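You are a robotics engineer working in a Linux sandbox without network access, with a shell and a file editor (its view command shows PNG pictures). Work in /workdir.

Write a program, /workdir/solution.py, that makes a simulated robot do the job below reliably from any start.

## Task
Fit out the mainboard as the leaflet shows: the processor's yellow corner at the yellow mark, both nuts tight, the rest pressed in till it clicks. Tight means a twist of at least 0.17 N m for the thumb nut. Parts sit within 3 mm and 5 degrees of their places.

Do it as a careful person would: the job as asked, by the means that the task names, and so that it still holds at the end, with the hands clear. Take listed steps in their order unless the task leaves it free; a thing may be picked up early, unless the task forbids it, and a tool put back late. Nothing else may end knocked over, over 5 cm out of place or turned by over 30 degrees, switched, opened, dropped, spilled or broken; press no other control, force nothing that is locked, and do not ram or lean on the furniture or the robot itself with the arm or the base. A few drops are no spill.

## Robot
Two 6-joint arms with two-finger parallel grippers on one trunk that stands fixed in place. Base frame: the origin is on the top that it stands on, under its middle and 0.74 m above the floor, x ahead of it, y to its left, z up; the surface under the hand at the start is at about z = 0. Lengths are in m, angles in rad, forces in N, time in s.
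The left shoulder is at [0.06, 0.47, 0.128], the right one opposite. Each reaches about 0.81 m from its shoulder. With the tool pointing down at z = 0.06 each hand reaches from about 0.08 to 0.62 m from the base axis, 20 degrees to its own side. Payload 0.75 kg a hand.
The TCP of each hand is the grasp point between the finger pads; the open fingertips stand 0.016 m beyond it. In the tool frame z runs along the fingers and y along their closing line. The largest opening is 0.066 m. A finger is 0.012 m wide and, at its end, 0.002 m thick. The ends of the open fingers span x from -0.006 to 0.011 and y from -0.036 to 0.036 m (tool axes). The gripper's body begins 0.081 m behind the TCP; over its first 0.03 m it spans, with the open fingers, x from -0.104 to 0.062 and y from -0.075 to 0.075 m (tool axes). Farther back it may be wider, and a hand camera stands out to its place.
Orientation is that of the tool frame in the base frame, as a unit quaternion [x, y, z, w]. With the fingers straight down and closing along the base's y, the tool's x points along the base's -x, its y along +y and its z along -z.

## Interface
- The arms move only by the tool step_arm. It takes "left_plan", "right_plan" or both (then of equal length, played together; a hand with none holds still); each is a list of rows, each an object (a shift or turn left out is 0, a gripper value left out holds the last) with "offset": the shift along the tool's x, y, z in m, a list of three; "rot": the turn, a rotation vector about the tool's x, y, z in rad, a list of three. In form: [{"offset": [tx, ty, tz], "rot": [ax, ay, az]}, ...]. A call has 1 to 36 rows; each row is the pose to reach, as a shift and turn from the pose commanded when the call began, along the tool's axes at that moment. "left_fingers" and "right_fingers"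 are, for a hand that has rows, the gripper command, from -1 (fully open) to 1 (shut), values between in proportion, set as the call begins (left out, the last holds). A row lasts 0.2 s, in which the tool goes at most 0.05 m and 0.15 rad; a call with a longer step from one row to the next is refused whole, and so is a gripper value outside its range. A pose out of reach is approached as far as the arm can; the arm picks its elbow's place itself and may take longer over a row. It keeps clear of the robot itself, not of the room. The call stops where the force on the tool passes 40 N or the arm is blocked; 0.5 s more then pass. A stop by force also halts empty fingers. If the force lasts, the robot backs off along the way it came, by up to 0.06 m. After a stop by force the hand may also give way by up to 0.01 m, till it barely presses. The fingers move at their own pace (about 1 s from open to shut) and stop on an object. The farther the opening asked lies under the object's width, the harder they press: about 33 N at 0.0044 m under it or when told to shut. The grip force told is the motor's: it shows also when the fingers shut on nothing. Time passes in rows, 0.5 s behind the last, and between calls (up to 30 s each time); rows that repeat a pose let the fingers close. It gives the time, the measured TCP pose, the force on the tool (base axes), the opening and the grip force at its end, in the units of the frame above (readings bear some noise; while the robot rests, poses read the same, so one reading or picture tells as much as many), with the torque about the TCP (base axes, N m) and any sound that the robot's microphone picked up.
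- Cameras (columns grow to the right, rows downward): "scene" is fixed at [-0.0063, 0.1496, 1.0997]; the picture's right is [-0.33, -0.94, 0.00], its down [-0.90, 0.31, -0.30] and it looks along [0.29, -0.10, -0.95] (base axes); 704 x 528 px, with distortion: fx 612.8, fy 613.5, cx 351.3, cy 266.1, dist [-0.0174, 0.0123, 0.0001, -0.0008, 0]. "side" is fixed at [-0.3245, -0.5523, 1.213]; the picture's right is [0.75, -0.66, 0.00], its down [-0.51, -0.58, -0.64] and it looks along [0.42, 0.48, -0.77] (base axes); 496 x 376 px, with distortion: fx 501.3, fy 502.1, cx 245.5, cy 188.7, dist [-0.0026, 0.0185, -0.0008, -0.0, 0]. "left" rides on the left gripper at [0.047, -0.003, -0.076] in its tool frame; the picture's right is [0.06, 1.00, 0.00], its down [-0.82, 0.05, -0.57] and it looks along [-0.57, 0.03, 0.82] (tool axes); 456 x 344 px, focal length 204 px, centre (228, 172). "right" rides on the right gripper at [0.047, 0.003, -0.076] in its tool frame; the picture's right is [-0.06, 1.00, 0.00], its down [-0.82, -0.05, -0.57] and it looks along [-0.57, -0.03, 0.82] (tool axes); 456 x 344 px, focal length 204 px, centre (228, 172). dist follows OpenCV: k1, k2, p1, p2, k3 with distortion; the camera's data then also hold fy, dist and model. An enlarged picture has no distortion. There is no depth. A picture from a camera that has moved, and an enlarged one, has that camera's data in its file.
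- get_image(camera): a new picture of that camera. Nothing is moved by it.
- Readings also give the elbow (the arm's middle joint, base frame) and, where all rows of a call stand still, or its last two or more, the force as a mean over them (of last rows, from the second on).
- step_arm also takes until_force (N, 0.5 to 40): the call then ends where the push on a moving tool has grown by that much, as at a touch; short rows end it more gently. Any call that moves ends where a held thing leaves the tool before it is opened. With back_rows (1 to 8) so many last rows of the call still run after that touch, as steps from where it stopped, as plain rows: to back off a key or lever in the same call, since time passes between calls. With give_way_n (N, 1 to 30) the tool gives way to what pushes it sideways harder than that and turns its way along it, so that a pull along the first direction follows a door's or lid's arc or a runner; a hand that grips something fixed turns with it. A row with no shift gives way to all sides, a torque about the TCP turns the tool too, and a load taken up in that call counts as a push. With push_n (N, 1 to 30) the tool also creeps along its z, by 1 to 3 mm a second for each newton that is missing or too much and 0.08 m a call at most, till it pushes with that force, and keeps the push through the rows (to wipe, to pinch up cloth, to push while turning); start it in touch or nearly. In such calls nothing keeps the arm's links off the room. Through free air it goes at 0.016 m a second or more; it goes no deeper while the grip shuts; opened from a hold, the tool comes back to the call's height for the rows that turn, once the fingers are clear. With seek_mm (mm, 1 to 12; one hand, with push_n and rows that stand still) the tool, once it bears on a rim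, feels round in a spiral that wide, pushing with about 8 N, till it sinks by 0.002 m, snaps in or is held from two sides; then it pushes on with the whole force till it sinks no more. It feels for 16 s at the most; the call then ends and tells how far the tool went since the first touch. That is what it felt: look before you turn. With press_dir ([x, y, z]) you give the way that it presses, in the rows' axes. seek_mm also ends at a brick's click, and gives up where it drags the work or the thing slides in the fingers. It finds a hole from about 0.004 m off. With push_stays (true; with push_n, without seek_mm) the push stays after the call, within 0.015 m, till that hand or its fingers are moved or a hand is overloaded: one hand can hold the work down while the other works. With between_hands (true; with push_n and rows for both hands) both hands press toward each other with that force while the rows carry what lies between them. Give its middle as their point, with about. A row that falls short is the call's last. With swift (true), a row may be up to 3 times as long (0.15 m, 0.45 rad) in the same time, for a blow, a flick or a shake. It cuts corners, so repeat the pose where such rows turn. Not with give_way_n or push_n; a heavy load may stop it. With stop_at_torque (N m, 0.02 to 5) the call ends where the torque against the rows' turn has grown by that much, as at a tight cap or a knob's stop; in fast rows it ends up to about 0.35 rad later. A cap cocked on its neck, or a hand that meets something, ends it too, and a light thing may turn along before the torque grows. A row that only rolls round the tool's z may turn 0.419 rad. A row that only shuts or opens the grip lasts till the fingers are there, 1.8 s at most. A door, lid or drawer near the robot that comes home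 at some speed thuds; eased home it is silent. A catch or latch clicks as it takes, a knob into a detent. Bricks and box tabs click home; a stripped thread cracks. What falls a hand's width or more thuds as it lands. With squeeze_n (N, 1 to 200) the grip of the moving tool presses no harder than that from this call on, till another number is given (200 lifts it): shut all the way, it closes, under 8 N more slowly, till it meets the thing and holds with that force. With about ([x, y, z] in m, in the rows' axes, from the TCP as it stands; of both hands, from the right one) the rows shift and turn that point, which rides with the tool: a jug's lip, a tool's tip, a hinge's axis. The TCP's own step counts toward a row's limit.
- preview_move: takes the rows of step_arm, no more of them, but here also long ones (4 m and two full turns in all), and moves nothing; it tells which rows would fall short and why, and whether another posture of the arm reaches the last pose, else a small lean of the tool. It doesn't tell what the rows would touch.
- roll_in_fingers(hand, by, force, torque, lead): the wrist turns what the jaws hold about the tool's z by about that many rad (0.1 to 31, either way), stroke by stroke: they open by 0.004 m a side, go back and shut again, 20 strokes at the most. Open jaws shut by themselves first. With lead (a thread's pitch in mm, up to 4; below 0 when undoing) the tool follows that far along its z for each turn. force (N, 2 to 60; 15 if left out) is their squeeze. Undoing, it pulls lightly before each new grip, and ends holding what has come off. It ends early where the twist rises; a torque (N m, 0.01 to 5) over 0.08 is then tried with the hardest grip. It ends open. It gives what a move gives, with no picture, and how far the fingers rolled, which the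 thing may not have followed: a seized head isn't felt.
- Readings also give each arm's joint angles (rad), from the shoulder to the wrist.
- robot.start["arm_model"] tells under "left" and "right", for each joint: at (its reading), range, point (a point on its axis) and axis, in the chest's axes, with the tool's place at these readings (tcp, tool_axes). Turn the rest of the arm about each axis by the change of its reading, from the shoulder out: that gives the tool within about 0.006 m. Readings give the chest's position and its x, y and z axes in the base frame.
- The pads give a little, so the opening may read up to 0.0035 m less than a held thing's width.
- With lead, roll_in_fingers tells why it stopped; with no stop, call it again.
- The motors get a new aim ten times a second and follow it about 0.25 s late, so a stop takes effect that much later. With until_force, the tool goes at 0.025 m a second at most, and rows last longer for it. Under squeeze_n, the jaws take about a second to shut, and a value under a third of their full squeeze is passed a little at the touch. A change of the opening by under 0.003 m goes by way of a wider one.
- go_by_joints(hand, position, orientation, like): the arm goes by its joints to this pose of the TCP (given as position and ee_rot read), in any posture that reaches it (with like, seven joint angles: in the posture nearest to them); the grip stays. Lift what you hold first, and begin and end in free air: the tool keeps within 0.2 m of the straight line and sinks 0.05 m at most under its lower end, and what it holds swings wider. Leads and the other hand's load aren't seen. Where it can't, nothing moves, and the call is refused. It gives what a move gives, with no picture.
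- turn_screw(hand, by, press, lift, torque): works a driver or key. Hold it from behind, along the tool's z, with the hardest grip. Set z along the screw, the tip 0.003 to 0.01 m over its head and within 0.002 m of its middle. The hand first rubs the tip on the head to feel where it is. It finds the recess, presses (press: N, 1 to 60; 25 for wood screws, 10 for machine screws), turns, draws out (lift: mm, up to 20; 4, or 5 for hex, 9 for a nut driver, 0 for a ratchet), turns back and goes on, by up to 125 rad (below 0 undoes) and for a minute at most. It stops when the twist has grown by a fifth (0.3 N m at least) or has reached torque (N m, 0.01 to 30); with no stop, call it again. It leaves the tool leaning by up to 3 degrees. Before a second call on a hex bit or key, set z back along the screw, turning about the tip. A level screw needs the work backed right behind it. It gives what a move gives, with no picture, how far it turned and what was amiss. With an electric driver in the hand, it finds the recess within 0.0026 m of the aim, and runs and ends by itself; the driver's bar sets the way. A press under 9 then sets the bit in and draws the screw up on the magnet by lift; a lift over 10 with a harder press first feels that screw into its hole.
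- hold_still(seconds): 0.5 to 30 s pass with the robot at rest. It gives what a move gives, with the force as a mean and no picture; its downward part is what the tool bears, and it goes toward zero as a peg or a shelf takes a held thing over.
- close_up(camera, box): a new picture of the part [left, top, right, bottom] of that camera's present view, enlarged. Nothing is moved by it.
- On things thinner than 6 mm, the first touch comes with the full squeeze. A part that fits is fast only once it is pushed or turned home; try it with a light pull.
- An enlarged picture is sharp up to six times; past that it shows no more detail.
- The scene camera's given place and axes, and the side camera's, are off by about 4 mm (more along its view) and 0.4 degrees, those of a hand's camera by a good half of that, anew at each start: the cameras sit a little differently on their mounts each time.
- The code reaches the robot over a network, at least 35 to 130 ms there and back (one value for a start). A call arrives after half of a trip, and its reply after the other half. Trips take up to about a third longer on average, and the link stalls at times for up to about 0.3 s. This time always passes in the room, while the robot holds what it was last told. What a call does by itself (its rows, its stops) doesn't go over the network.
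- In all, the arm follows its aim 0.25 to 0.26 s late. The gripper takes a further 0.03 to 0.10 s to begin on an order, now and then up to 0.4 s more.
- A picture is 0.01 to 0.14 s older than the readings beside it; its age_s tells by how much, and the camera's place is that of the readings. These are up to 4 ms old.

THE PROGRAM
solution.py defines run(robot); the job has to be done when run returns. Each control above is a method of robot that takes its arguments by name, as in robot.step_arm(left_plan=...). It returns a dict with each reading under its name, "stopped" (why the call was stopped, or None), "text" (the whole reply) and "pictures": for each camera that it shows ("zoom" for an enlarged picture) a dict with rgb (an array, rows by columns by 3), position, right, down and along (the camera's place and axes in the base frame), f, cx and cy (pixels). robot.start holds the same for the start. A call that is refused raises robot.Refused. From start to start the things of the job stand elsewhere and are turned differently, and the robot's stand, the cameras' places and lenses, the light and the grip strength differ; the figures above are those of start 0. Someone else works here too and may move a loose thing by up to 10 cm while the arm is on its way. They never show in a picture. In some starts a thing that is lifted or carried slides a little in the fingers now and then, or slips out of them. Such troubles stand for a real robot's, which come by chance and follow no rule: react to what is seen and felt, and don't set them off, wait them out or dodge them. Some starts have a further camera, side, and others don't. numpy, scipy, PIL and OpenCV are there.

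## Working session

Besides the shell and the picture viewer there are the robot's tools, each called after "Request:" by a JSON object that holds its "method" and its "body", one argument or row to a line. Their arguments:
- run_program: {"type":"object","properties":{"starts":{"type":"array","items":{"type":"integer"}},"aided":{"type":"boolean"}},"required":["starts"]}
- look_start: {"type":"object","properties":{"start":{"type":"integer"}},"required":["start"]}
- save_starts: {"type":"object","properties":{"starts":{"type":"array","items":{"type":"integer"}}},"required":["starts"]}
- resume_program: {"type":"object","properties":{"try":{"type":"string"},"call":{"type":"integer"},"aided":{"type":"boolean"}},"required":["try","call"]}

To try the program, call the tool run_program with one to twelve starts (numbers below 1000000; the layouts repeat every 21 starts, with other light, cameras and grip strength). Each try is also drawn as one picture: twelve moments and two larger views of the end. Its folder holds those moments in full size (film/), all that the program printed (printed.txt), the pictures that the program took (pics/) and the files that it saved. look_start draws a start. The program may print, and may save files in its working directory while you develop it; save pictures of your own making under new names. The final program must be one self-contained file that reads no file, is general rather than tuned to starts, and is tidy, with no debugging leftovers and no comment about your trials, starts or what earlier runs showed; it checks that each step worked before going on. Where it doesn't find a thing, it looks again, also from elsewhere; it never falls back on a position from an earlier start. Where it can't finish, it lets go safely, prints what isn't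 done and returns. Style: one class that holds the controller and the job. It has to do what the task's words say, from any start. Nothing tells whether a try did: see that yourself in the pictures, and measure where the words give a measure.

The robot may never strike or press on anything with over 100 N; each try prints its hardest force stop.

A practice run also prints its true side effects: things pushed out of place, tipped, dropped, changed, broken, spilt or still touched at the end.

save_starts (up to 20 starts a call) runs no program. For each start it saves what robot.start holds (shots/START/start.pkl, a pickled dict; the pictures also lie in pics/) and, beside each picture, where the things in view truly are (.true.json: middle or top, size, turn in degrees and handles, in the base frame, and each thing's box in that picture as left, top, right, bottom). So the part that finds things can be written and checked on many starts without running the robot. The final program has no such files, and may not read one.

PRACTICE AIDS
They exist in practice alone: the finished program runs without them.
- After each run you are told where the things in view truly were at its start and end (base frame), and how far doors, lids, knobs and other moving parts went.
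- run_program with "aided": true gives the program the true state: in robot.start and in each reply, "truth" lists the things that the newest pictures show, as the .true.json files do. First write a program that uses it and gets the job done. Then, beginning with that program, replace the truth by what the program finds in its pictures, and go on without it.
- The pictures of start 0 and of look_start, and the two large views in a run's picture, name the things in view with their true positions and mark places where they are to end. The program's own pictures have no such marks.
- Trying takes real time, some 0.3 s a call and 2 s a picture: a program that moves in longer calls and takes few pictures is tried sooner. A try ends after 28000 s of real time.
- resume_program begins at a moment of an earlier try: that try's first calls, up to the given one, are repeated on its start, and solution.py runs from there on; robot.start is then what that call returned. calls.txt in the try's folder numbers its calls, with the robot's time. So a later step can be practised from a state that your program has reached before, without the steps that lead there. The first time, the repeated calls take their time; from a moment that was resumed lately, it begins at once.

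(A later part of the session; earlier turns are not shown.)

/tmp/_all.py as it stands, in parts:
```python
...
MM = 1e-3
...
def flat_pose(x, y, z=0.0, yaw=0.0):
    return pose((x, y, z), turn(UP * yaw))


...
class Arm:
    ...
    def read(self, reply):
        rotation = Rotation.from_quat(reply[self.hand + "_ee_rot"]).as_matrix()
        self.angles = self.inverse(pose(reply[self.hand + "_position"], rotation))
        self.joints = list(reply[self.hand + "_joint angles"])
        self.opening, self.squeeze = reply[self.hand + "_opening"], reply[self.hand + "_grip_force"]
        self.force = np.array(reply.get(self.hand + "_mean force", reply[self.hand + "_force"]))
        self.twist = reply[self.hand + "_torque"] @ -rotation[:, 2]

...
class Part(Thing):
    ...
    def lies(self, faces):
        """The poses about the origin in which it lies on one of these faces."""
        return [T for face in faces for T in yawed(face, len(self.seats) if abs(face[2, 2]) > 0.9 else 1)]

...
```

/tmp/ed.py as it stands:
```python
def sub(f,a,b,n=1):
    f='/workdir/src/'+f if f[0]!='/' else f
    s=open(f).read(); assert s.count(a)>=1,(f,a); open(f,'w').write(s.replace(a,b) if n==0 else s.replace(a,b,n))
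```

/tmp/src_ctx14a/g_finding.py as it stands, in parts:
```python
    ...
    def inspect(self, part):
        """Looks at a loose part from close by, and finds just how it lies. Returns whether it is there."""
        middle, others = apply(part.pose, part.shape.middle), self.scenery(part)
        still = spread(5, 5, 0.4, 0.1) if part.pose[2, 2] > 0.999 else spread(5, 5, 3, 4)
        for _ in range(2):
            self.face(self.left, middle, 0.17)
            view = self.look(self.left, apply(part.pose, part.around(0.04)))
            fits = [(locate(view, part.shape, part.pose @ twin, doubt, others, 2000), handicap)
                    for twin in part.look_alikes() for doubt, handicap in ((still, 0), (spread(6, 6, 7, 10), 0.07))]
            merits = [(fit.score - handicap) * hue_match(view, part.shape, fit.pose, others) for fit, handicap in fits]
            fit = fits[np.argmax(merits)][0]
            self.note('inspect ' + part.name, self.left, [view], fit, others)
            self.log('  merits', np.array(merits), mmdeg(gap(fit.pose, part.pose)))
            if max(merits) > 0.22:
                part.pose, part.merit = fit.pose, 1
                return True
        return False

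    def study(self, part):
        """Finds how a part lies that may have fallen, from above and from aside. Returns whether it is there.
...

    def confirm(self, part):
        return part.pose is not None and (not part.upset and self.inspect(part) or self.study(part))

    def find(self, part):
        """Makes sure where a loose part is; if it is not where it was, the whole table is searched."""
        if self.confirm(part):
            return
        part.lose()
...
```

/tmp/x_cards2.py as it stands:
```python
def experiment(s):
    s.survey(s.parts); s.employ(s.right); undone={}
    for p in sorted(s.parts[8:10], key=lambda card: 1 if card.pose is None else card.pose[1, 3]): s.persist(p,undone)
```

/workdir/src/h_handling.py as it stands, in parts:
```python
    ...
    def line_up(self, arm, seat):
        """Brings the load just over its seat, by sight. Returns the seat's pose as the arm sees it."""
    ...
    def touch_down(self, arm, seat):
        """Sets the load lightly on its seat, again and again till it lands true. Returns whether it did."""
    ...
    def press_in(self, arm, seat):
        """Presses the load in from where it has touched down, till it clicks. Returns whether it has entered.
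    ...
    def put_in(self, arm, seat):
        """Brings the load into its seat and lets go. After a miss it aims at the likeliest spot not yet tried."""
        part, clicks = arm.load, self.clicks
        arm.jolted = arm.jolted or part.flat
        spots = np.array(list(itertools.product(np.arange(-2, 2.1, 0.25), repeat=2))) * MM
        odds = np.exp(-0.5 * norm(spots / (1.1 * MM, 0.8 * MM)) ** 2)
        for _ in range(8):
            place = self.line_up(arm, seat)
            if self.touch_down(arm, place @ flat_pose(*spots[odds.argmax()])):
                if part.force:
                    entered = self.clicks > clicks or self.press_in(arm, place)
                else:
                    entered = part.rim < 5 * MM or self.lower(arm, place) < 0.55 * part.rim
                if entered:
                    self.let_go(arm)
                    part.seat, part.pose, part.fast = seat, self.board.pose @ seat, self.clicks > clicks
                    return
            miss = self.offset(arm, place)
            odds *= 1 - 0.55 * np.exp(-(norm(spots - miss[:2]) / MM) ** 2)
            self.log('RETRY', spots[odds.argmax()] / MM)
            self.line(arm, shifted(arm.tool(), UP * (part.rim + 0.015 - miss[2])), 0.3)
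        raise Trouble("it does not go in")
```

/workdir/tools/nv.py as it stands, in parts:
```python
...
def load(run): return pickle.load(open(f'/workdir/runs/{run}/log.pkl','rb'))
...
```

```bash
cd /workdir; cat src/d_arm.py
```

```text
# ---------------------------------------------------------------- arms

class Arm:
    """The kinematics of one arm, and what has been learnt of the errors in its readings.

    Angles are those that the readings imply. The errors are a shift of the base (3), offsets of the
    joints (6) and a step of the camera on its mount (6); they are fitted to sightings of the board.
    """

    DOUBT = np.r_[15 * MM, 15 * MM, 7 * MM, 0.035, 0.012, 0.012, 0.08, 0.04, 0.04, [2.7 * MM] * 3, [0.3 * DEG] * 3]
    NOISE = np.diag([0.6 * MM] * 3 + [0.15 * DEG] * 3) ** 2
    PLAY = np.array([0.005, 0.0095, 0.0055, 0.001, 0.001, 0.004])
    SAG = np.array([[-7, -2, -4, -12, -8, -10], [7, 32, 24, 12, 8, 10]]) * 1e-3
    STIFFNESS = np.array([60, 250, 240, 42, 60, 20])

    def __init__(self, hand, start):
        self.hand, model = hand, start["arm_model"][hand]
        T, points, limits = pose(start["chest position"]), [], []
        for at, span, point, axis in zip(*(np.array(model[key]) for key in ("at", "range", "point", "axis"))):
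            if span[1] > span[0]:
                points.append(apply(T, point))
                limits.append(np.sort(span * np.sign(np.sum(T[:3, :3] @ axis))))
                T = T @ pose(point, turn(-at * axis / norm(axis))) @ pose(-point)
        self.shoulder, self.upper = points[1], (points[2] - points[1]) * (1, 0, 1)
        self.forearm, self.palm = norm(points[4] - points[2]), norm(apply(T, model["tcp"]) - points[4])
        self.low, self.high = np.array(limits).T
        self.errors, self.covariance, self.sightings = np.zeros(15), np.diag(self.DOUBT ** 2), []
        self.read(start)
        self.lens = View(start["pictures"][hand])
        self.mount = inv(self.forward(self.angles)) @ self.lens.pose
        self.sag = self.SAG.mean(0)
        self.aim = self.angles - self.sag
        self.load, self.grasp, self.jolted, self.calibrated = None, None, False, False

    def read(self, reply):
        rotation = Rotation.from_quat(reply[self.hand + "_ee_rot"]).as_matrix()
        self.angles = self.inverse(pose(reply[self.hand + "_position"], rotation))
        self.joints = list(reply[self.hand + "_joint angles"])
        self.opening, self.squeeze = reply[self.hand + "_opening"], reply[self.hand + "_grip_force"]
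        self.force = np.array(reply.get(self.hand + "_mean force", reply[self.hand + "_force"]))
        self.twist = reply[self.hand + "_torque"] @ -rotation[:, 2]

    def elbow(self, angles):
        return self.shoulder + Rotation.from_euler("ZY", angles[..., :2]).as_matrix() @ self.upper

    def forward(self, angles):
        forearm = Rotation.from_euler("ZY", np.stack([angles[..., 0], angles[..., 1] + angles[..., 2]], -1))
        rotation = (forearm * Rotation.from_euler("ZYZ", angles[..., 3:])).as_matrix()
        return pose(self.elbow(angles) + self.forearm * forearm.apply(UP) + self.palm * rotation[..., 2], rotation)

    def inverse(self, T):
        """The angles with the elbow up and the wrist bent forward; out of reach, the elbow passes its limit."""
        wrist = T[..., :3, 3] - self.palm * T[..., :3, 2] - self.shoulder
        upper, lean, length = norm(self.upper), np.arctan2(self.upper[0], self.upper[2]), norm(wrist)
        bend = np.arccos(np.clip((length ** 2 - upper ** 2 - self.forearm ** 2) / (2 * upper * self.forearm), -1, 1))
        waist = np.arctan2(wrist[..., 1], wrist[..., 0])
        pitch = (np.arctan2(norm(wrist[..., :2]), wrist[..., 2])
                 - np.arctan2(self.forearm * np.sin(bend), upper + self.forearm * np.cos(bend)))
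        forearm = Rotation.from_euler("ZY", np.stack([waist, pitch + bend], -1)).as_matrix()
        R = np.swapaxes(forearm, -1, -2) @ T[..., :3, :3]
        return np.stack([waist, pitch - lean, bend + lean, np.arctan2(R[..., 1, 2], R[..., 0, 2]),
                         np.arccos(np.clip(R[..., 2, 2], -1, 1)), np.arctan2(R[..., 2, 1], -R[..., 2, 0])], -1)

    def tool(self, angles=None, errors=None):
        """Where the tool truly is."""
        angles, errors = self.angles if angles is None else angles, self.errors if errors is None else errors
        return shifted(self.forward(angles + errors[3:9]), errors[:3])

    def body(self):
        """The arm's links and hand as (shape, pose) pairs."""
        tool = self.tool()
        joints = [self.shoulder, self.elbow(self.angles), apply(tool, -self.palm * UP)]
        return ([(LINK, pose(a, swing(UP, b - a))) for a, b in zip(joints, joints[1:])]
                + [(HAND_BODY, tool), (fingers(self.opening, 3), tool)])

    def camera(self, angles=None, errors=None):
        errors = self.errors if errors is None else errors
        return self.tool(angles, errors) @ nudged(self.mount, errors[9:])

    def view(self):
        self.lens.pose = self.camera()
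        return self.lens

    def solve(self, T):
        """The angles that bring the tool truly to T."""
        return self.inverse(shifted(T, -self.errors[:3])) - self.errors[3:9]

    def straight(self, start, goal):
        """The angles along a straight way of the tool."""
        step = gap(goal, start)
        count = 2 + int(norm(step[:3]) / 0.01 + norm(step[3:]) / 0.05)
        return self.solve(nudged(start, np.linspace(0, step, count)[1:]))

    def rising(self, T, height):
        """The angles on the way straight up from T to this height, as far as the arm goes."""
        path = self.solve(shifted(T, UP * np.arange(0, max(height - T[2, 3], 1e-6), 0.01)[:, None]))
        return path[:1 + np.cumprod(self.room(path[1:]) > 0.03).sum()] if len(path) > 1 else path

    def aims(self, path, wrench):
        """The commands for a list of angles: each joint is led by its play and by what it yields to the wrench."""
        recent = path[1:] - path[np.maximum(np.arange(1, len(path)) - 3, 0)]
        return path[1:] - self.sag + self.PLAY * np.clip(recent / 0.002, -1, 1) + self.give(wrench)

    def give(self, wrench):
        """How far the commands must lead the joints for the tool to push with this wrench."""
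        jacobian = gap(self.forward(self.angles + 1e-6 * np.eye(6)), self.forward(self.angles)).T / 1e-6
        return wrench @ jacobian / self.STIFFNESS

    def room(self, angles):
        """How far (rad) the angles stay inside the range in which the arm moves well."""
        low = np.maximum(self.low, [-2.0, -1.5, 0.5, -2.2, 0.3, -3.0])
        both = np.stack([angles, angles + self.errors[3:9]])
        return np.minimum(both - low, np.minimum(self.high, [2.0, 1.2, 2.9, 2.2, 2.2, 3.0]) - both).min((0, -1))

    def fouls_base(self, angles, opening):
        """Whether the hand would come nearer to the arm's own base than the robot lets it."""
        points = apply(self.forward(angles), hand_skin(opening, 15))
        allowed = np.interp(points[:, 2], (0.02, 0.05, 0.1, 0.2, 0.25), (0.127, 0.119, 0.103, 0.103, 0.05))
        return np.any(norm(points[:, :2] - self.shoulder[:2]) < allowed)

    def slopes(self, angles):
        here = self.camera(angles)
        return np.stack([gap(self.camera(angles, self.errors + 1e-6 * e), here) for e in np.eye(15)], -1) / 1e-6

    def camera_doubt(self, angles):
        slopes = self.slopes(angles)
        return slopes @ self.covariance @ np.swapaxes(slopes, -1, -2) + self.NOISE

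    def learn(self, angles, camera, covariance):
        """Takes in that the camera was found at this pose, and fits the errors anew."""
        self.sightings.append((angles, camera, np.linalg.inv(covariance + self.NOISE)))
        angles, cameras, firmness = map(np.array, zip(*self.sightings))
        for step in range(4):
            miss, slopes = gap(cameras, self.camera(angles)), self.slopes(angles)
            weight = 1 / (1 + (step > 1) * np.einsum("ni,nij,nj->n", miss, firmness, miss) / 20)
            pull = np.einsum("n,nik,nij->nkj", weight, slopes, firmness)
            self.covariance = np.linalg.inv(np.diag(self.DOUBT ** -2.0) + (pull @ slopes).sum(0))
            self.errors = self.errors + self.covariance @ (np.einsum("nkj,nj->k", pull, miss)
                                                           - self.errors / self.DOUBT ** 2)
```

```bash
cd /workdir; for f in runs/04*_start*/log.txt runs/03[789]_start*/log.txt; do grep -A1 'inspect .* card' $f | grep merits | sed -E 's/.*merits \[([^]]*)\].*/\1/' | awk -v f=$(echo $f | cut -d/ -f2) '{m=0;for(i=1;i<=NF;i++)if($i>m)m=$i; s=s" "m} END{if(s!="")print f, s}'; done; sed -n '/^def appraise/,$p' src/c_whole.py src/c_vision.py | head -70; grep -n 'sound card\|holder' runs/047_start20/printed.txt | head
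```

```text
040_start1  0.79 0.61
040_start11  0.81 0.68
040_start3  0.85
040_start5  0.72 0.77
041_start43  0.65 0.79
041_start45  0.69 0.78
041_start47  0.61 0.81
041_start53  0.73 0.73
042_start54  0.42 0.81
042_start55  0.86 0.7
042_start56  0.67 0.73
042_start59  0.67 0.75
046_start116  0.79 0.71
046_start128  0.75 0.69
046_start47  0.66 0.78
046_start54  0.62 0.86
046_start59  0.56 0.75
046_start68  0.61 0.79
047_start116  0.8 0.71
047_start128  0.74 0.84
047_start16  0.63 0.64
047_start20  0.13 0.3 0.24 0.3 0.12 0.34 0.42 0.13 0.36 0.3 0.15 0.34 0.68
047_start45  0.8 0.74
047_start54  0.63 0.86
047_start68  0.6 0.79
047_start7  0.79 0.75
037_start0  0.69 0.82 0.62 0 0 0.78 0.69 0.57 0 0 0.75
037_start2  0.49 0.02 0.02 0.85 0.79 0.79 0.53
037_start27  0.79 0.83
037_start4  0.74 0.59
038_start0  0.83 0.8
038_start10  0.68 0.82
038_start8  0.65 0.82
038_start9  0.49 0.33 0.54 0.57 0.11 0.21 0 0 0.11 0.15 0 0.02 0.28 0.22 0.1 0.12 0.38 0.47 0.42 0.12 0.09 0.12 0.24 0.34 0.3 0.45 0.38 0.3 0.4
039_start15  0.63 0.66 0.74
039_start16  0.44 0.73
039_start19  0.51 0.86
039_start7  0.79 0.74 0.8
def appraise(view, shape, guess, doubt, others):
    """The pose near a guess that suits the view best, as (merit, pose); the merit goes by edges and colours."""
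    fit = locate(view, shape, guess, doubt, others, 800)
    return fit.score * hue_match(view, shape, fit.pose, others, True), fit.pose


def ranked(found):
    return sorted(found, key=lambda item: -item[0])


def shortlist(view, shape, guesses, others):
    """The few poses that suit a view best, as (merit, pose), from many rough guesses."""
    guesses = sorted(guesses, key=lambda T: -hue_match(view, shape, T, others, True))[:40]
    found = ranked(appraise(view, shape, T, spread(6, 8, 5, 8), others) for T in guesses)[:8]
    return [ranked([(merit, T), appraise(view, shape, T, spread(4, 4, 5, 12), others)])[0] for merit, T in found]


def triangulate(first, second, shape, guesses, others):
    """The pose that suits two views best, as (merit, pose), from poses that suit the first."""
    def cross_check(T):
        sight = apply(T, shape.middle) - first.pose[:3, 3]
        doubt = np.c_[spread(1.2, 2, 1, 6), np.r_[sight / norm(sight) * 9 * MM, 0, 0, 0]]
        merit, T = appraise(second, shape, T, doubt, others)
        return (merit + appraise(first, shape, T, spread(1.2, 0.7), others)[0]) / 2, T

    found = ranked(map(cross_check, guesses))
    again = [cross_check(appraise(view, shape, T, spread(5, 3, 2, 6), others)[1])
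             for _, T in found[:2] for view in (first, second)]
    return ranked(found + again)[0]


class Chart:
    """The table as one camera shows it, drawn from above, with how well each cell suits each colour.

    The first view is the camera's whole picture, and the others are enlarged parts of it.
    """

    AREA, LEVEL, CELL = np.array([(0.0, -0.3), (0.68, 0.6)]), 12 * MM, 2 * MM

    def __init__(self, views):
        self.views, self.eye = views, views[0].pose[:3, 3]
        points = self.grid(self.CELL / 2)
        pixels = views[0].project(points)
        whole, seen = views[0].sample(pixels), ~views[0].hidden(pixels)
        rgb, best = whole.copy(), np.zeros(seen.shape)
        for view in views[1:]:
            pixels = view.project(points)
            margin = np.minimum(pixels, view.size - pixels).min(-1)
            if (margin > best).any():
                tile = view.sample(pixels)[margin > best]
                rgb[margin > best] = tile * np.median((whole[margin > best] + 1) / (tile + 1))
                best = np.maximum(best, margin)
        pixels = rgb[seen][::5]
        rgb *= 200 / np.median(pixels[pixels.sum(1) > np.median(pixels.sum(1))], 0)
        chroma, bright = tone(rgb)
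        busy = cv2.GaussianBlur(abs(bright - cv2.GaussianBlur(bright, None, 2)), None, 2)
        plain = np.exp(-0.5 * chroma_misfit(chroma, TABLE) - (busy / 0.05) ** 2) * (bright > np.log(90))
        coarse = functools.partial(cv2.resize, dsize=None, fx=0.5, fy=0.5, interpolation=cv2.INTER_AREA)
        misfits = (chroma_misfit(chroma, c) + ((bright - BRIGHTNESS[c]) / STRAY[c]) ** 2 for c in range(HIDDEN))
        self.suits = [coarse(np.float32(np.exp(-0.5 * misfit) * (1 - plain) * seen)) for misfit in misfits]
        self.suits[FINS] *= coarse(np.minimum(busy / 0.15, 1))
        self.covered = coarse(np.float32((1 - plain) * seen))
        self.points, self.tones = self.grid(self.CELL), coarse(np.float32(np.dstack([chroma * 8, bright, seen])))
        strips = cv2.morphologyEx(np.uint8(self.covered > 0.5), cv2.MORPH_OPEN, np.ones((101, 1)))
        self.beyond = (cv2.dilate(strips, np.ones((21, 7))) > 0) & (self.points[..., 1] > 0.5)
        self.middle = self.points[coarse(np.float32(seen)) > 0].mean(0)

    @classmethod
    def grid(cls, step):
        axes = [np.arange(low + step / 2, high, step) for low, high in cls.AREA.T]
1:Setback with the sound card: it is not where it was seen.
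2:Setback with the sound card: it is not where it was seen.
3:Setback with the sound card: it is not where it was seen.
4:Setback with the sound card: it is not where it was seen.
5:Setback with the sound card: it is not where it was seen.
6:Setback with the sound card: it is not where it was seen.
7:Setback with the sound card: it is not where it was seen.
8:Setback with the sound card: it is not where it was seen.
```

```bash
cd /workdir; C=3 W=460 python3 tools/nv.py 047_start20 13 14 15 22 23 25; python3 - <<'E'
import pickle
exec(open('/workdir/tools/lib.py').read())
L=pickle.load(open('/workdir/runs/047_start20/log.pkl','rb')); T=L['truth']
print(T['sound card'][0], T['sound card'][-1]); print(T['network card'][0]); print([k for k in T])
E
```

```text
(1, {'name': 'sound card', 'centre': [0.142, -0.101, 0.015], 'size': [0.094, 0.016, 0.056], 'yaw': 68.0, 'tilt': 63, 'foot_top_z': [-0.006, 0.036]}) (234, {'name': 'sound card', 'centre': [0.142, -0.101, 0.015], 'size': [0.094, 0.016, 0.056], 'yaw': 68.0, 'tilt': 63, 'foot_top_z': [-0.006, 0.036]})
(1, {'name': 'network card', 'centre': [0.281, 0.036, 0.017], 'size': [0.094, 0.016, 0.056], 'yaw': 174.0, 'tilt': 105, 'foot_top_z': [0.0, 0.034]})
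['mainboard test rig', 'processor', 'processor cooler', 'thumb nut', 'cooler fan', 'memory module', 'network card', 'sound card', 'chip heat sink', 'boot stick', 'beeper', 'address label', 'processor rest', 'arcade stick case', 'label feeder', 'switch box', 'card holder', 'leaflet', 'ball top', 'small orange button', 'joystick unit']
```

View /tmp/a.png

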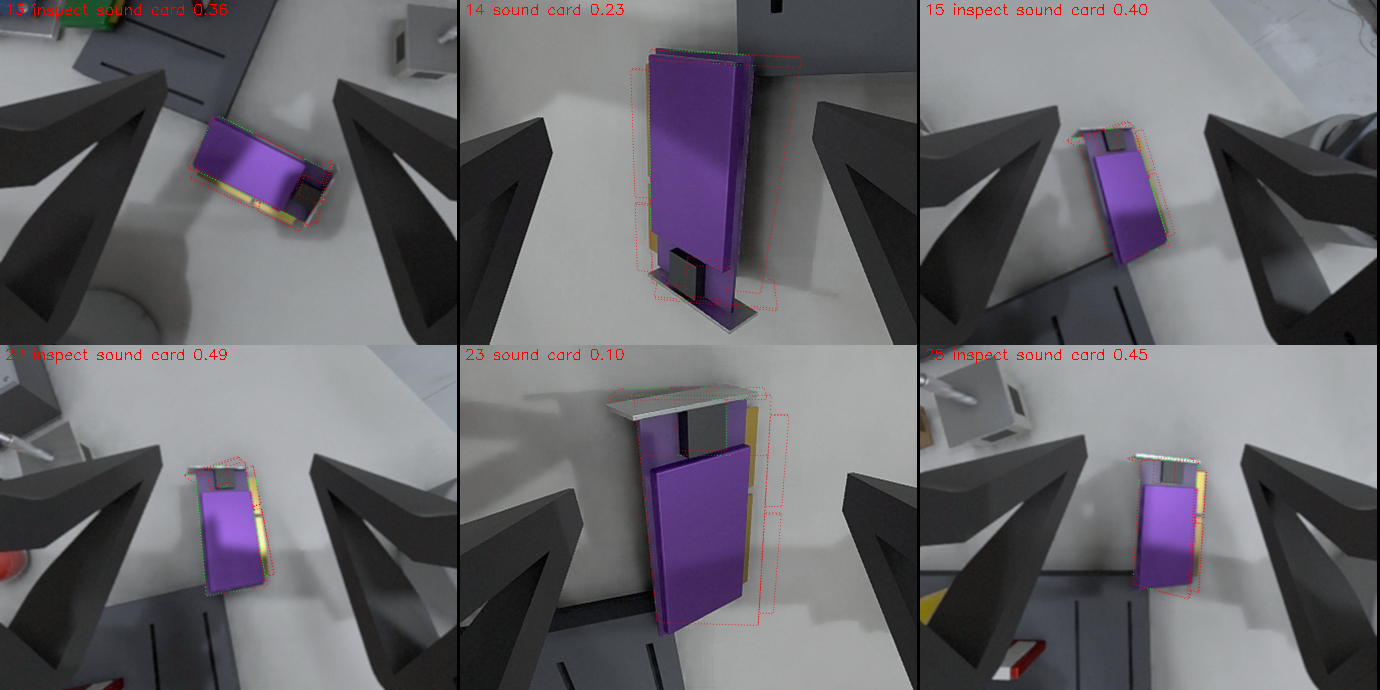

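```bash
cd /workdir; cp -r src /tmp/src_ctx15a; cat /tmp/ed.py; python3 - <<'E'
exec(open('/tmp/ed.py').read())
sub('g_finding.py','''"""Looks at a loose part from close by, and finds just how it lies. Returns whether it is there."""''',
 '''"""Looks at a loose part from close by, and finds just how it lies. Returns the merit of that, or 0."""''')
sub('g_finding.py','''                part.pose, part.merit = fit.pose, 1
                return True
        return False
''','''                part.pose, part.merit = fit.pose, 1
                return max(merits)
        return 0
''')
sub('g_finding.py','''    def confirm(self, part):
        return part.pose is not None and (not part.upset and self.inspect(part) or self.study(part))
''','''    def confirm(self, part):
        """Whether a loose part is where it is believed to be. One that matches only so-so may lie propped up."""
        if part.pose is None:
            return False
        merit = 0 if part.upset else self.inspect(part)
        return merit > 0.5 * (part.top_heavy or self.setbacks > 1) or self.study(part) or merit > 0
''')
sub('h_handling.py','''        spots = np.array(list(itertools.product(np.arange(-2, 2.1, 0.25), repeat=2))) * MM
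        odds = np.exp(-0.5 * norm(spots / (1.1 * MM, 0.8 * MM)) ** 2)
        for _ in range(8):
            place = self.line_up(arm, seat)
            if self.touch_down(arm, place @ flat_pose(*spots[odds.argmax()])):
                if part.force:
                    entered = self.clicks > clicks or self.press_in(arm, place)
                else:
''','''        spots = np.array(list(itertools.product(np.arange(-3, 3.1, 0.25), np.arange(-2, 2.1, 0.25)))) * MM
        odds = np.exp(-0.5 * norm(spots / MM / ((2, 0.6) if part.top_heavy else (1.1, 0.8))) ** 2)
        for _ in range(8):
            place = self.line_up(arm, seat)
            aim = place @ flat_pose(*spots[odds.argmax()])
            if self.touch_down(arm, aim):
                if part.force:
                    entered = self.clicks > clicks or self.press_in(arm, aim if part.top_heavy else place)
                else:
''')
sub('h_handling.py','''            odds *= 1 - 0.55 * np.exp(-(norm(spots - miss[:2]) / MM) ** 2)
''','''            tried = (miss[:2] + spots[odds.argmax()]) / 2
            odds *= 1 - 0.6 * np.exp(-(norm(spots - tried) / (1.1 * MM)) ** 2)
''')
E
python3 - <<'E'
import numpy as np, itertools
norm=lambda v: np.linalg.norm(v,axis=-1)
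spots=np.array(list(itertools.product(np.arange(-3,3.1,.25),np.arange(-2,2.1,.25))))
for sg in ((2,.6),(1.1,.8)):
  for seed in range(3):
    r=np.random.RandomState(seed)
    odds=np.exp(-.5*norm(spots/sg)**2); seq=[]
    for _ in range(8):
        a=spots[odds.argmax()]; seq.append(tuple(a)); t=a+r.randn(2)*(.6,.5)/2
        odds*=1-.6*np.exp(-(norm(spots-t)/1.1)**2)
    print(sg,[(float(a),float(b)) for a,b in seq])
E
```

```text
def sub(f,a,b,n=1):
    f='/workdir/src/'+f if f[0]!='/' else f
    s=open(f).read(); assert s.count(a)>=1,(f,a); open(f,'w').write(s.replace(a,b) if n==0 else s.replace(a,b,n))
(2, 0.6) [(0.0, 0.0), (-1.0, 0.0), (1.75, 0.0), (-1.75, 0.0), (1.25, 0.0), (-2.5, 0.0), (-0.25, -0.25), (3.0, 0.0)]
(2, 0.6) [(0.0, 0.0), (-1.0, 0.0), (1.75, 0.0), (-0.25, 0.25), (-2.25, 0.0), (1.75, 0.25), (-0.75, 0.25), (1.25, 0.5)]
(2, 0.6) [(0.0, 0.0), (1.25, 0.0), (-1.5, 0.0), (1.75, 0.0), (-1.0, 0.0), (1.0, -0.25), (3.0, 0.0), (-0.75, 0.25)]
(1.1, 0.8) [(0.0, 0.0), (-0.5, 0.0), (-0.75, -0.25), (-1.25, 0.0), (1.25, -0.25), (-1.5, 0.25), (0.5, -1.0), (0.75, 1.0)]
(1.1, 0.8) [(0.0, 0.0), (-0.5, 0.0), (0.0, 0.5), (-0.75, 0.75), (1.5, 0.0), (-1.5, 0.0), (-1.5, 0.5), (0.75, 1.0)]
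(1.1, 0.8) [(0.0, 0.0), (0.75, 0.0), (1.0, -0.25), (-1.25, 0.0), (1.25, 0.25), (-1.0, 0.75), (-1.5, 0.25), (1.5, 0.5)]
```

```bash
cd /workdir; python3 - <<'E'
exec(open('/tmp/ed.py').read())
sub('h_handling.py','self.press_in(arm, aim if part.top_heavy else place)','self.press_in(arm, aim)')
sub('h_handling.py','''            tried = (miss[:2] + spots[odds.argmax()]) / 2
            odds *= 1 - 0.6 * np.exp(-(norm(spots - tried) / (1.1 * MM)) ** 2)
''','''            tried = (miss[:2] + spots[odds.argmax()]) / 2
            odds *= 1 - 0.65 * np.exp(-(norm(spots - tried) / (1.2 * MM)) ** 2)
''')
E
python3 tools/build.py src/x_dev.py /tmp/x_cards2.py && python3 -c "import ast;ast.parse(open('solution.py').read())"; sed -n '/def put_in/,$p' src/h_handling.py
```

```text
2131 lines
    def put_in(self, arm, seat):
        """Brings the load into its seat and lets go. After a miss it aims at the likeliest spot not yet tried."""
        part, clicks = arm.load, self.clicks
        arm.jolted = arm.jolted or part.flat
        spots = np.array(list(itertools.product(np.arange(-3, 3.1, 0.25), np.arange(-2, 2.1, 0.25)))) * MM
        odds = np.exp(-0.5 * norm(spots / MM / ((2, 0.6) if part.top_heavy else (1.1, 0.8))) ** 2)
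        for _ in range(8):
            place = self.line_up(arm, seat)
            aim = place @ flat_pose(*spots[odds.argmax()])
            if self.touch_down(arm, aim):
                if part.force:
                    entered = self.clicks > clicks or self.press_in(arm, aim)
                else:
                    entered = part.rim < 5 * MM or self.lower(arm, place) < 0.55 * part.rim
                if entered:
                    self.let_go(arm)
                    part.seat, part.pose, part.fast = seat, self.board.pose @ seat, self.clicks > clicks
                    return
            miss = self.offset(arm, place)
            tried = (miss[:2] + spots[odds.argmax()]) / 2
            odds *= 1 - 0.65 * np.exp(-(norm(spots - tried) / (1.2 * MM)) ** 2)
            self.log('RETRY', spots[odds.argmax()] / MM)
            self.line(arm, shifted(arm.tool(), UP * (part.rim + 0.015 - miss[2])), 0.3)
        raise Trouble("it does not go in")
```

Request:
{"method": "run_program", "body": {
  "starts": [20,7,54,41],
  "aided": true
}}

```text
start 20: the program ran to its end; ended at 392 s after 187 calls; force stops 0; side effects: none; picture: runs/048_start20/film.png
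truly, at the start (base frame, m): mainboard test rig middle [0.33, 0.17, 0.026], turned -90.0 degrees; processor middle [0.274, 0.363, 0.017], turned -118.0 degrees; processor cooler middle [0.123, 0.234, 0.021], turned 154.0 degrees; thumb nut middle [0.368, 0.318, 0.008], turned 94.0 degrees; thumb nut middle [0.465, 0.356, 0.008], turned -128.0 degrees; cooler fan middle [0.376, 0.429, 0.008], turned 50.0 degrees; memory module middle [0.332, -0.024, 0.028], turned -107.0 degrees; memory module middle [0.32, -0.062, 0.028], turned -107.0 degrees; network card middle [0.281, 0.036, 0.017], turned 174.0 degrees; sound card middle [0.142, -0.101, 0.015], turned 68.0 degrees; chip heat sink middle [0.262, 0.466, 0.008], turned -78.0 degrees; boot stick middle [0.31, -0.097, 0.029], turned -107.0 degrees; beeper middle [0.257, 0.306, 0.007], turned 159.0 degrees; arcade stick case middle [0.33, -0.44, 0.026], turned -90.0 degrees; leaflet middle [0.629, -0.44, 0.133], turned -90.0 degrees; shaft sleeve middle [0.395, -0.25, 0.016], turned -90.0 degrees
truly, at the end (base frame, m): mainboard test rig middle [0.33, 0.17, 0.026], turned -90.0 degrees; processor middle [0.274, 0.363, 0.017], turned -118.0 degrees; processor cooler middle [0.123, 0.234, 0.021], turned 154.0 degrees; thumb nut middle [0.368, 0.318, 0.008], turned 94.0 degrees; thumb nut middle [0.465, 0.356, 0.008], turned -128.0 degrees; cooler fan middle [0.376, 0.429, 0.008], turned 50.0 degrees; memory module middle [0.332, -0.024, 0.028], turned -107.0 degrees; memory module middle [0.32, -0.062, 0.028], turned -107.0 degrees; network card middle [0.282, 0.206, 0.049], turned -90.0 degrees; sound card middle [0.254, 0.206, 0.05], turned -90.0 degrees; chip heat sink middle [0.262, 0.466, 0.008], turned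 -78.0 degrees; boot stick middle [0.31, -0.097, 0.029], turned -107.0 degrees; beeper middle [0.257, 0.306, 0.007], turned 159.0 degrees; processor rest middle [0.274, 0.363, 0.007], turned -118.0 degrees; card holder middle [0.294, -0.044, 0.008], turned -107.0 degrees; leaflet middle [0.581, 0.056, 0.133], turned -80.0 degrees
The sound card is in.
The network card is in.

start 7: the program ran to its end; ended at 498 s after 237 calls; force stops 0; side effects: none; picture: runs/048_start7/film.png
truly, at the start (base frame, m): mainboard test rig middle [0.33, 0.17, 0.026], turned -90.0 degrees; processor middle [0.303, 0.368, 0.017], turned -126.0 degrees; processor cooler middle [0.137, 0.108, 0.021], turned 42.0 degrees; thumb nut middle [0.383, 0.35, 0.008], turned -132.0 degrees; thumb nut middle [0.293, 0.428, 0.008], turned 119.0 degrees; cooler fan middle [0.497, 0.454, 0.008], turned -167.0 degrees; memory module middle [0.412, -0.016, 0.028], turned -91.0 degrees; memory module middle [0.411, -0.056, 0.028], turned -91.0 degrees; network card middle [0.222, -0.09, 0.006], turned -120.0 degrees; sound card middle [0.461, 0.095, 0.011], turned -80.0 degrees; chip heat sink middle [0.174, 0.339, 0.008], turned 6.0 degrees; boot stick middle [0.41, -0.092, 0.029], turned -91.0 degrees; beeper middle [0.474, 0.179, 0.007], turned -134.0 degrees; card holder middle [0.381, -0.045, 0.008], turned -91.0 degrees; ball top middle [0.33, -0.175, 0.016], turned -90.0 degrees; small orange button middle [0.395, -0.185, 0.015], turned -90.0 degrees
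truly, at the end (base frame, m): mainboard test rig middle [0.33, 0.17, 0.026], turned -90.0 degrees; processor middle [0.303, 0.368, 0.017], turned -126.0 degrees; processor cooler middle [0.137, 0.108, 0.021], turned 42.0 degrees; thumb nut middle [0.383, 0.35, 0.008], turned -132.0 degrees; thumb nut middle [0.293, 0.428, 0.008], turned 119.0 degrees; cooler fan middle [0.497, 0.454, 0.008], turned -167.0 degrees; memory module middle [0.412, -0.016, 0.028], turned -91.0 degrees; memory module middle [0.411, -0.056, 0.028], turned -91.0 degrees; network card middle [0.282, 0.207, 0.049], turned -90.0 degrees; sound card middle [0.255, 0.206, 0.049], turned -90.0 degrees; chip heat sink middle [0.174, 0.339, 0.008], turned 6.0 degrees; boot stick middle [0.41, -0.092, 0.029], turned -91.0 degrees; beeper middle [0.474, 0.179, 0.007], turned -134.0 degrees; processor rest middle [0.303, 0.368, 0.007], turned -126.0 degrees; card holder middle [0.381, -0.045, 0.008], turned -91.0 degrees; arcade stick case middle [0.33, -0.44, 0.026], turned -90.0 degrees
Setback with the network card: the arm was stopped on its way.
The network card is in.
The sound card is in.

start 54: the program ran to its end; ended at 341 s after 186 calls; force stops 0; side effects: none; picture: runs/048_start54/film.png
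truly, at the start (base frame, m): mainboard test rig middle [0.347, 0.144, 0.026], turned 2.0 degrees; processor middle [0.186, 0.354, 0.017], turned -63.0 degrees; processor cooler middle [0.298, 0.417, 0.021], turned -86.0 degrees; thumb nut middle [0.36, 0.319, 0.008], turned 170.0 degrees; thumb nut middle [0.458, 0.347, 0.008], turned 109.0 degrees; cooler fan middle [0.45, 0.473, 0.008], turned -121.0 degrees; memory module middle [0.378, -0.014, 0.028], turned -88.0 degrees; memory module middle [0.379, -0.053, 0.028], turned -88.0 degrees; network card middle [0.197, 0.183, 0.006], turned -90.0 degrees; sound card middle [0.249, -0.047, 0.038], turned -88.0 degrees; chip heat sink middle [0.269, 0.497, 0.008], turned 0.0 degrees; boot stick middle [0.38, -0.089, 0.029], turned -88.0 degrees; beeper middle [0.243, 0.33, 0.007], turned -40.0 degrees; arcade stick case middle [0.33, -0.44, 0.026], turned -90.0 degrees; leaflet middle [0.629, -0.44, 0.133], turned -90.0 degrees; shaft sleeve middle [0.395, -0.25, 0.016], turned -90.0 degrees
truly, at the end (base frame, m): mainboard test rig middle [0.347, 0.144, 0.026], turned 2.0 degrees; processor middle [0.186, 0.354, 0.017], turned -63.0 degrees; processor cooler middle [0.298, 0.417, 0.021], turned -86.0 degrees; thumb nut middle [0.36, 0.319, 0.008], turned 170.0 degrees; thumb nut middle [0.458, 0.347, 0.008], turned 109.0 degrees; cooler fan middle [0.45, 0.473, 0.008], turned -121.0 degrees; memory module middle [0.378, -0.013, 0.028], turned -88.0 degrees; memory module middle [0.379, -0.053, 0.028], turned -88.0 degrees; network card middle [0.312, 0.095, 0.049], turned 2.0 degrees; sound card middle [0.313, 0.067, 0.049], turned 2.0 degrees; chip heat sink middle [0.269, 0.497, 0.008], turned 0.0 degrees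; boot stick middle [0.38, -0.089, 0.029], turned -88.0 degrees; beeper middle [0.243, 0.33, 0.007], turned -40.0 degrees; card holder middle [0.349, -0.044, 0.008], turned -88.0 degrees; ball top middle [0.33, -0.175, 0.016], turned -90.0 degrees; small orange button middle [0.395, -0.185, 0.015], turned -90.0 degrees
truly, parts that move: blue mailer right inner wall turns from 90 (shut) to 0 (open) degrees: -0 at the start, -0 to -0 on the way, -0 at the end
The sound card is in.
The network card is in.

start 41: the program ran to its end; ended at 624 s after 363 calls; force stops 0; side effects: none; picture: runs/048_start41/film.png
truly, at the start (base frame, m): mainboard test rig middle [0.33, 0.17, 0.026], turned -90.0 degrees; processor middle [0.274, 0.363, 0.017], turned -118.0 degrees; processor cooler middle [0.123, 0.234, 0.021], turned 154.0 degrees; thumb nut middle [0.368, 0.318, 0.008], turned 94.0 degrees; thumb nut middle [0.465, 0.356, 0.008], turned -128.0 degrees; cooler fan middle [0.376, 0.429, 0.008], turned 50.0 degrees; memory module middle [0.332, -0.024, 0.028], turned -107.0 degrees; memory module middle [0.32, -0.062, 0.028], turned -107.0 degrees; network card middle [0.281, 0.036, 0.017], turned 174.0 degrees; sound card middle [0.142, -0.101, 0.015], turned 68.0 degrees; chip heat sink middle [0.262, 0.466, 0.008], turned -78.0 degrees; boot stick middle [0.31, -0.097, 0.029], turned -107.0 degrees; beeper middle [0.257, 0.306, 0.007], turned 159.0 degrees; card holder middle [0.294, -0.044, 0.008], turned -107.0 degrees; ball top middle [0.33, -0.175, 0.016], turned -90.0 degrees; small orange button middle [0.395, -0.185, 0.015], turned -90.0 degrees
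truly, at the end (base frame, m): mainboard test rig middle [0.33, 0.17, 0.026], turned -90.0 degrees; processor middle [0.274, 0.363, 0.017], turned -118.0 degrees; processor cooler middle [0.123, 0.234, 0.021], turned 154.0 degrees; thumb nut middle [0.368, 0.318, 0.008], turned 94.0 degrees; thumb nut middle [0.465, 0.356, 0.008], turned -128.0 degrees; cooler fan middle [0.376, 0.429, 0.008], turned 50.0 degrees; memory module middle [0.332, -0.024, 0.028], turned -107.0 degrees; memory module middle [0.32, -0.062, 0.028], turned -107.0 degrees; network card middle [0.282, 0.206, 0.05], turned -90.0 degrees; sound card middle [0.254, 0.207, 0.049], turned -90.0 degrees; chip heat sink middle [0.262, 0.466, 0.008], turned -78.0 degrees; boot stick middle [0.31, -0.097, 0.029], turned -107.0 degrees; beeper middle [0.257, 0.306, 0.007], turned 159.0 degrees; processor rest middle [0.274, 0.363, 0.007], turned -118.0 degrees; card holder middle [0.294, -0.044, 0.008], turned -107.0 degrees; leaflet middle [0.581, 0.056, 0.133], turned -80.0 degrees
The sound card is in.
Setback with the network card: it does not go in.
The network card is in.
```

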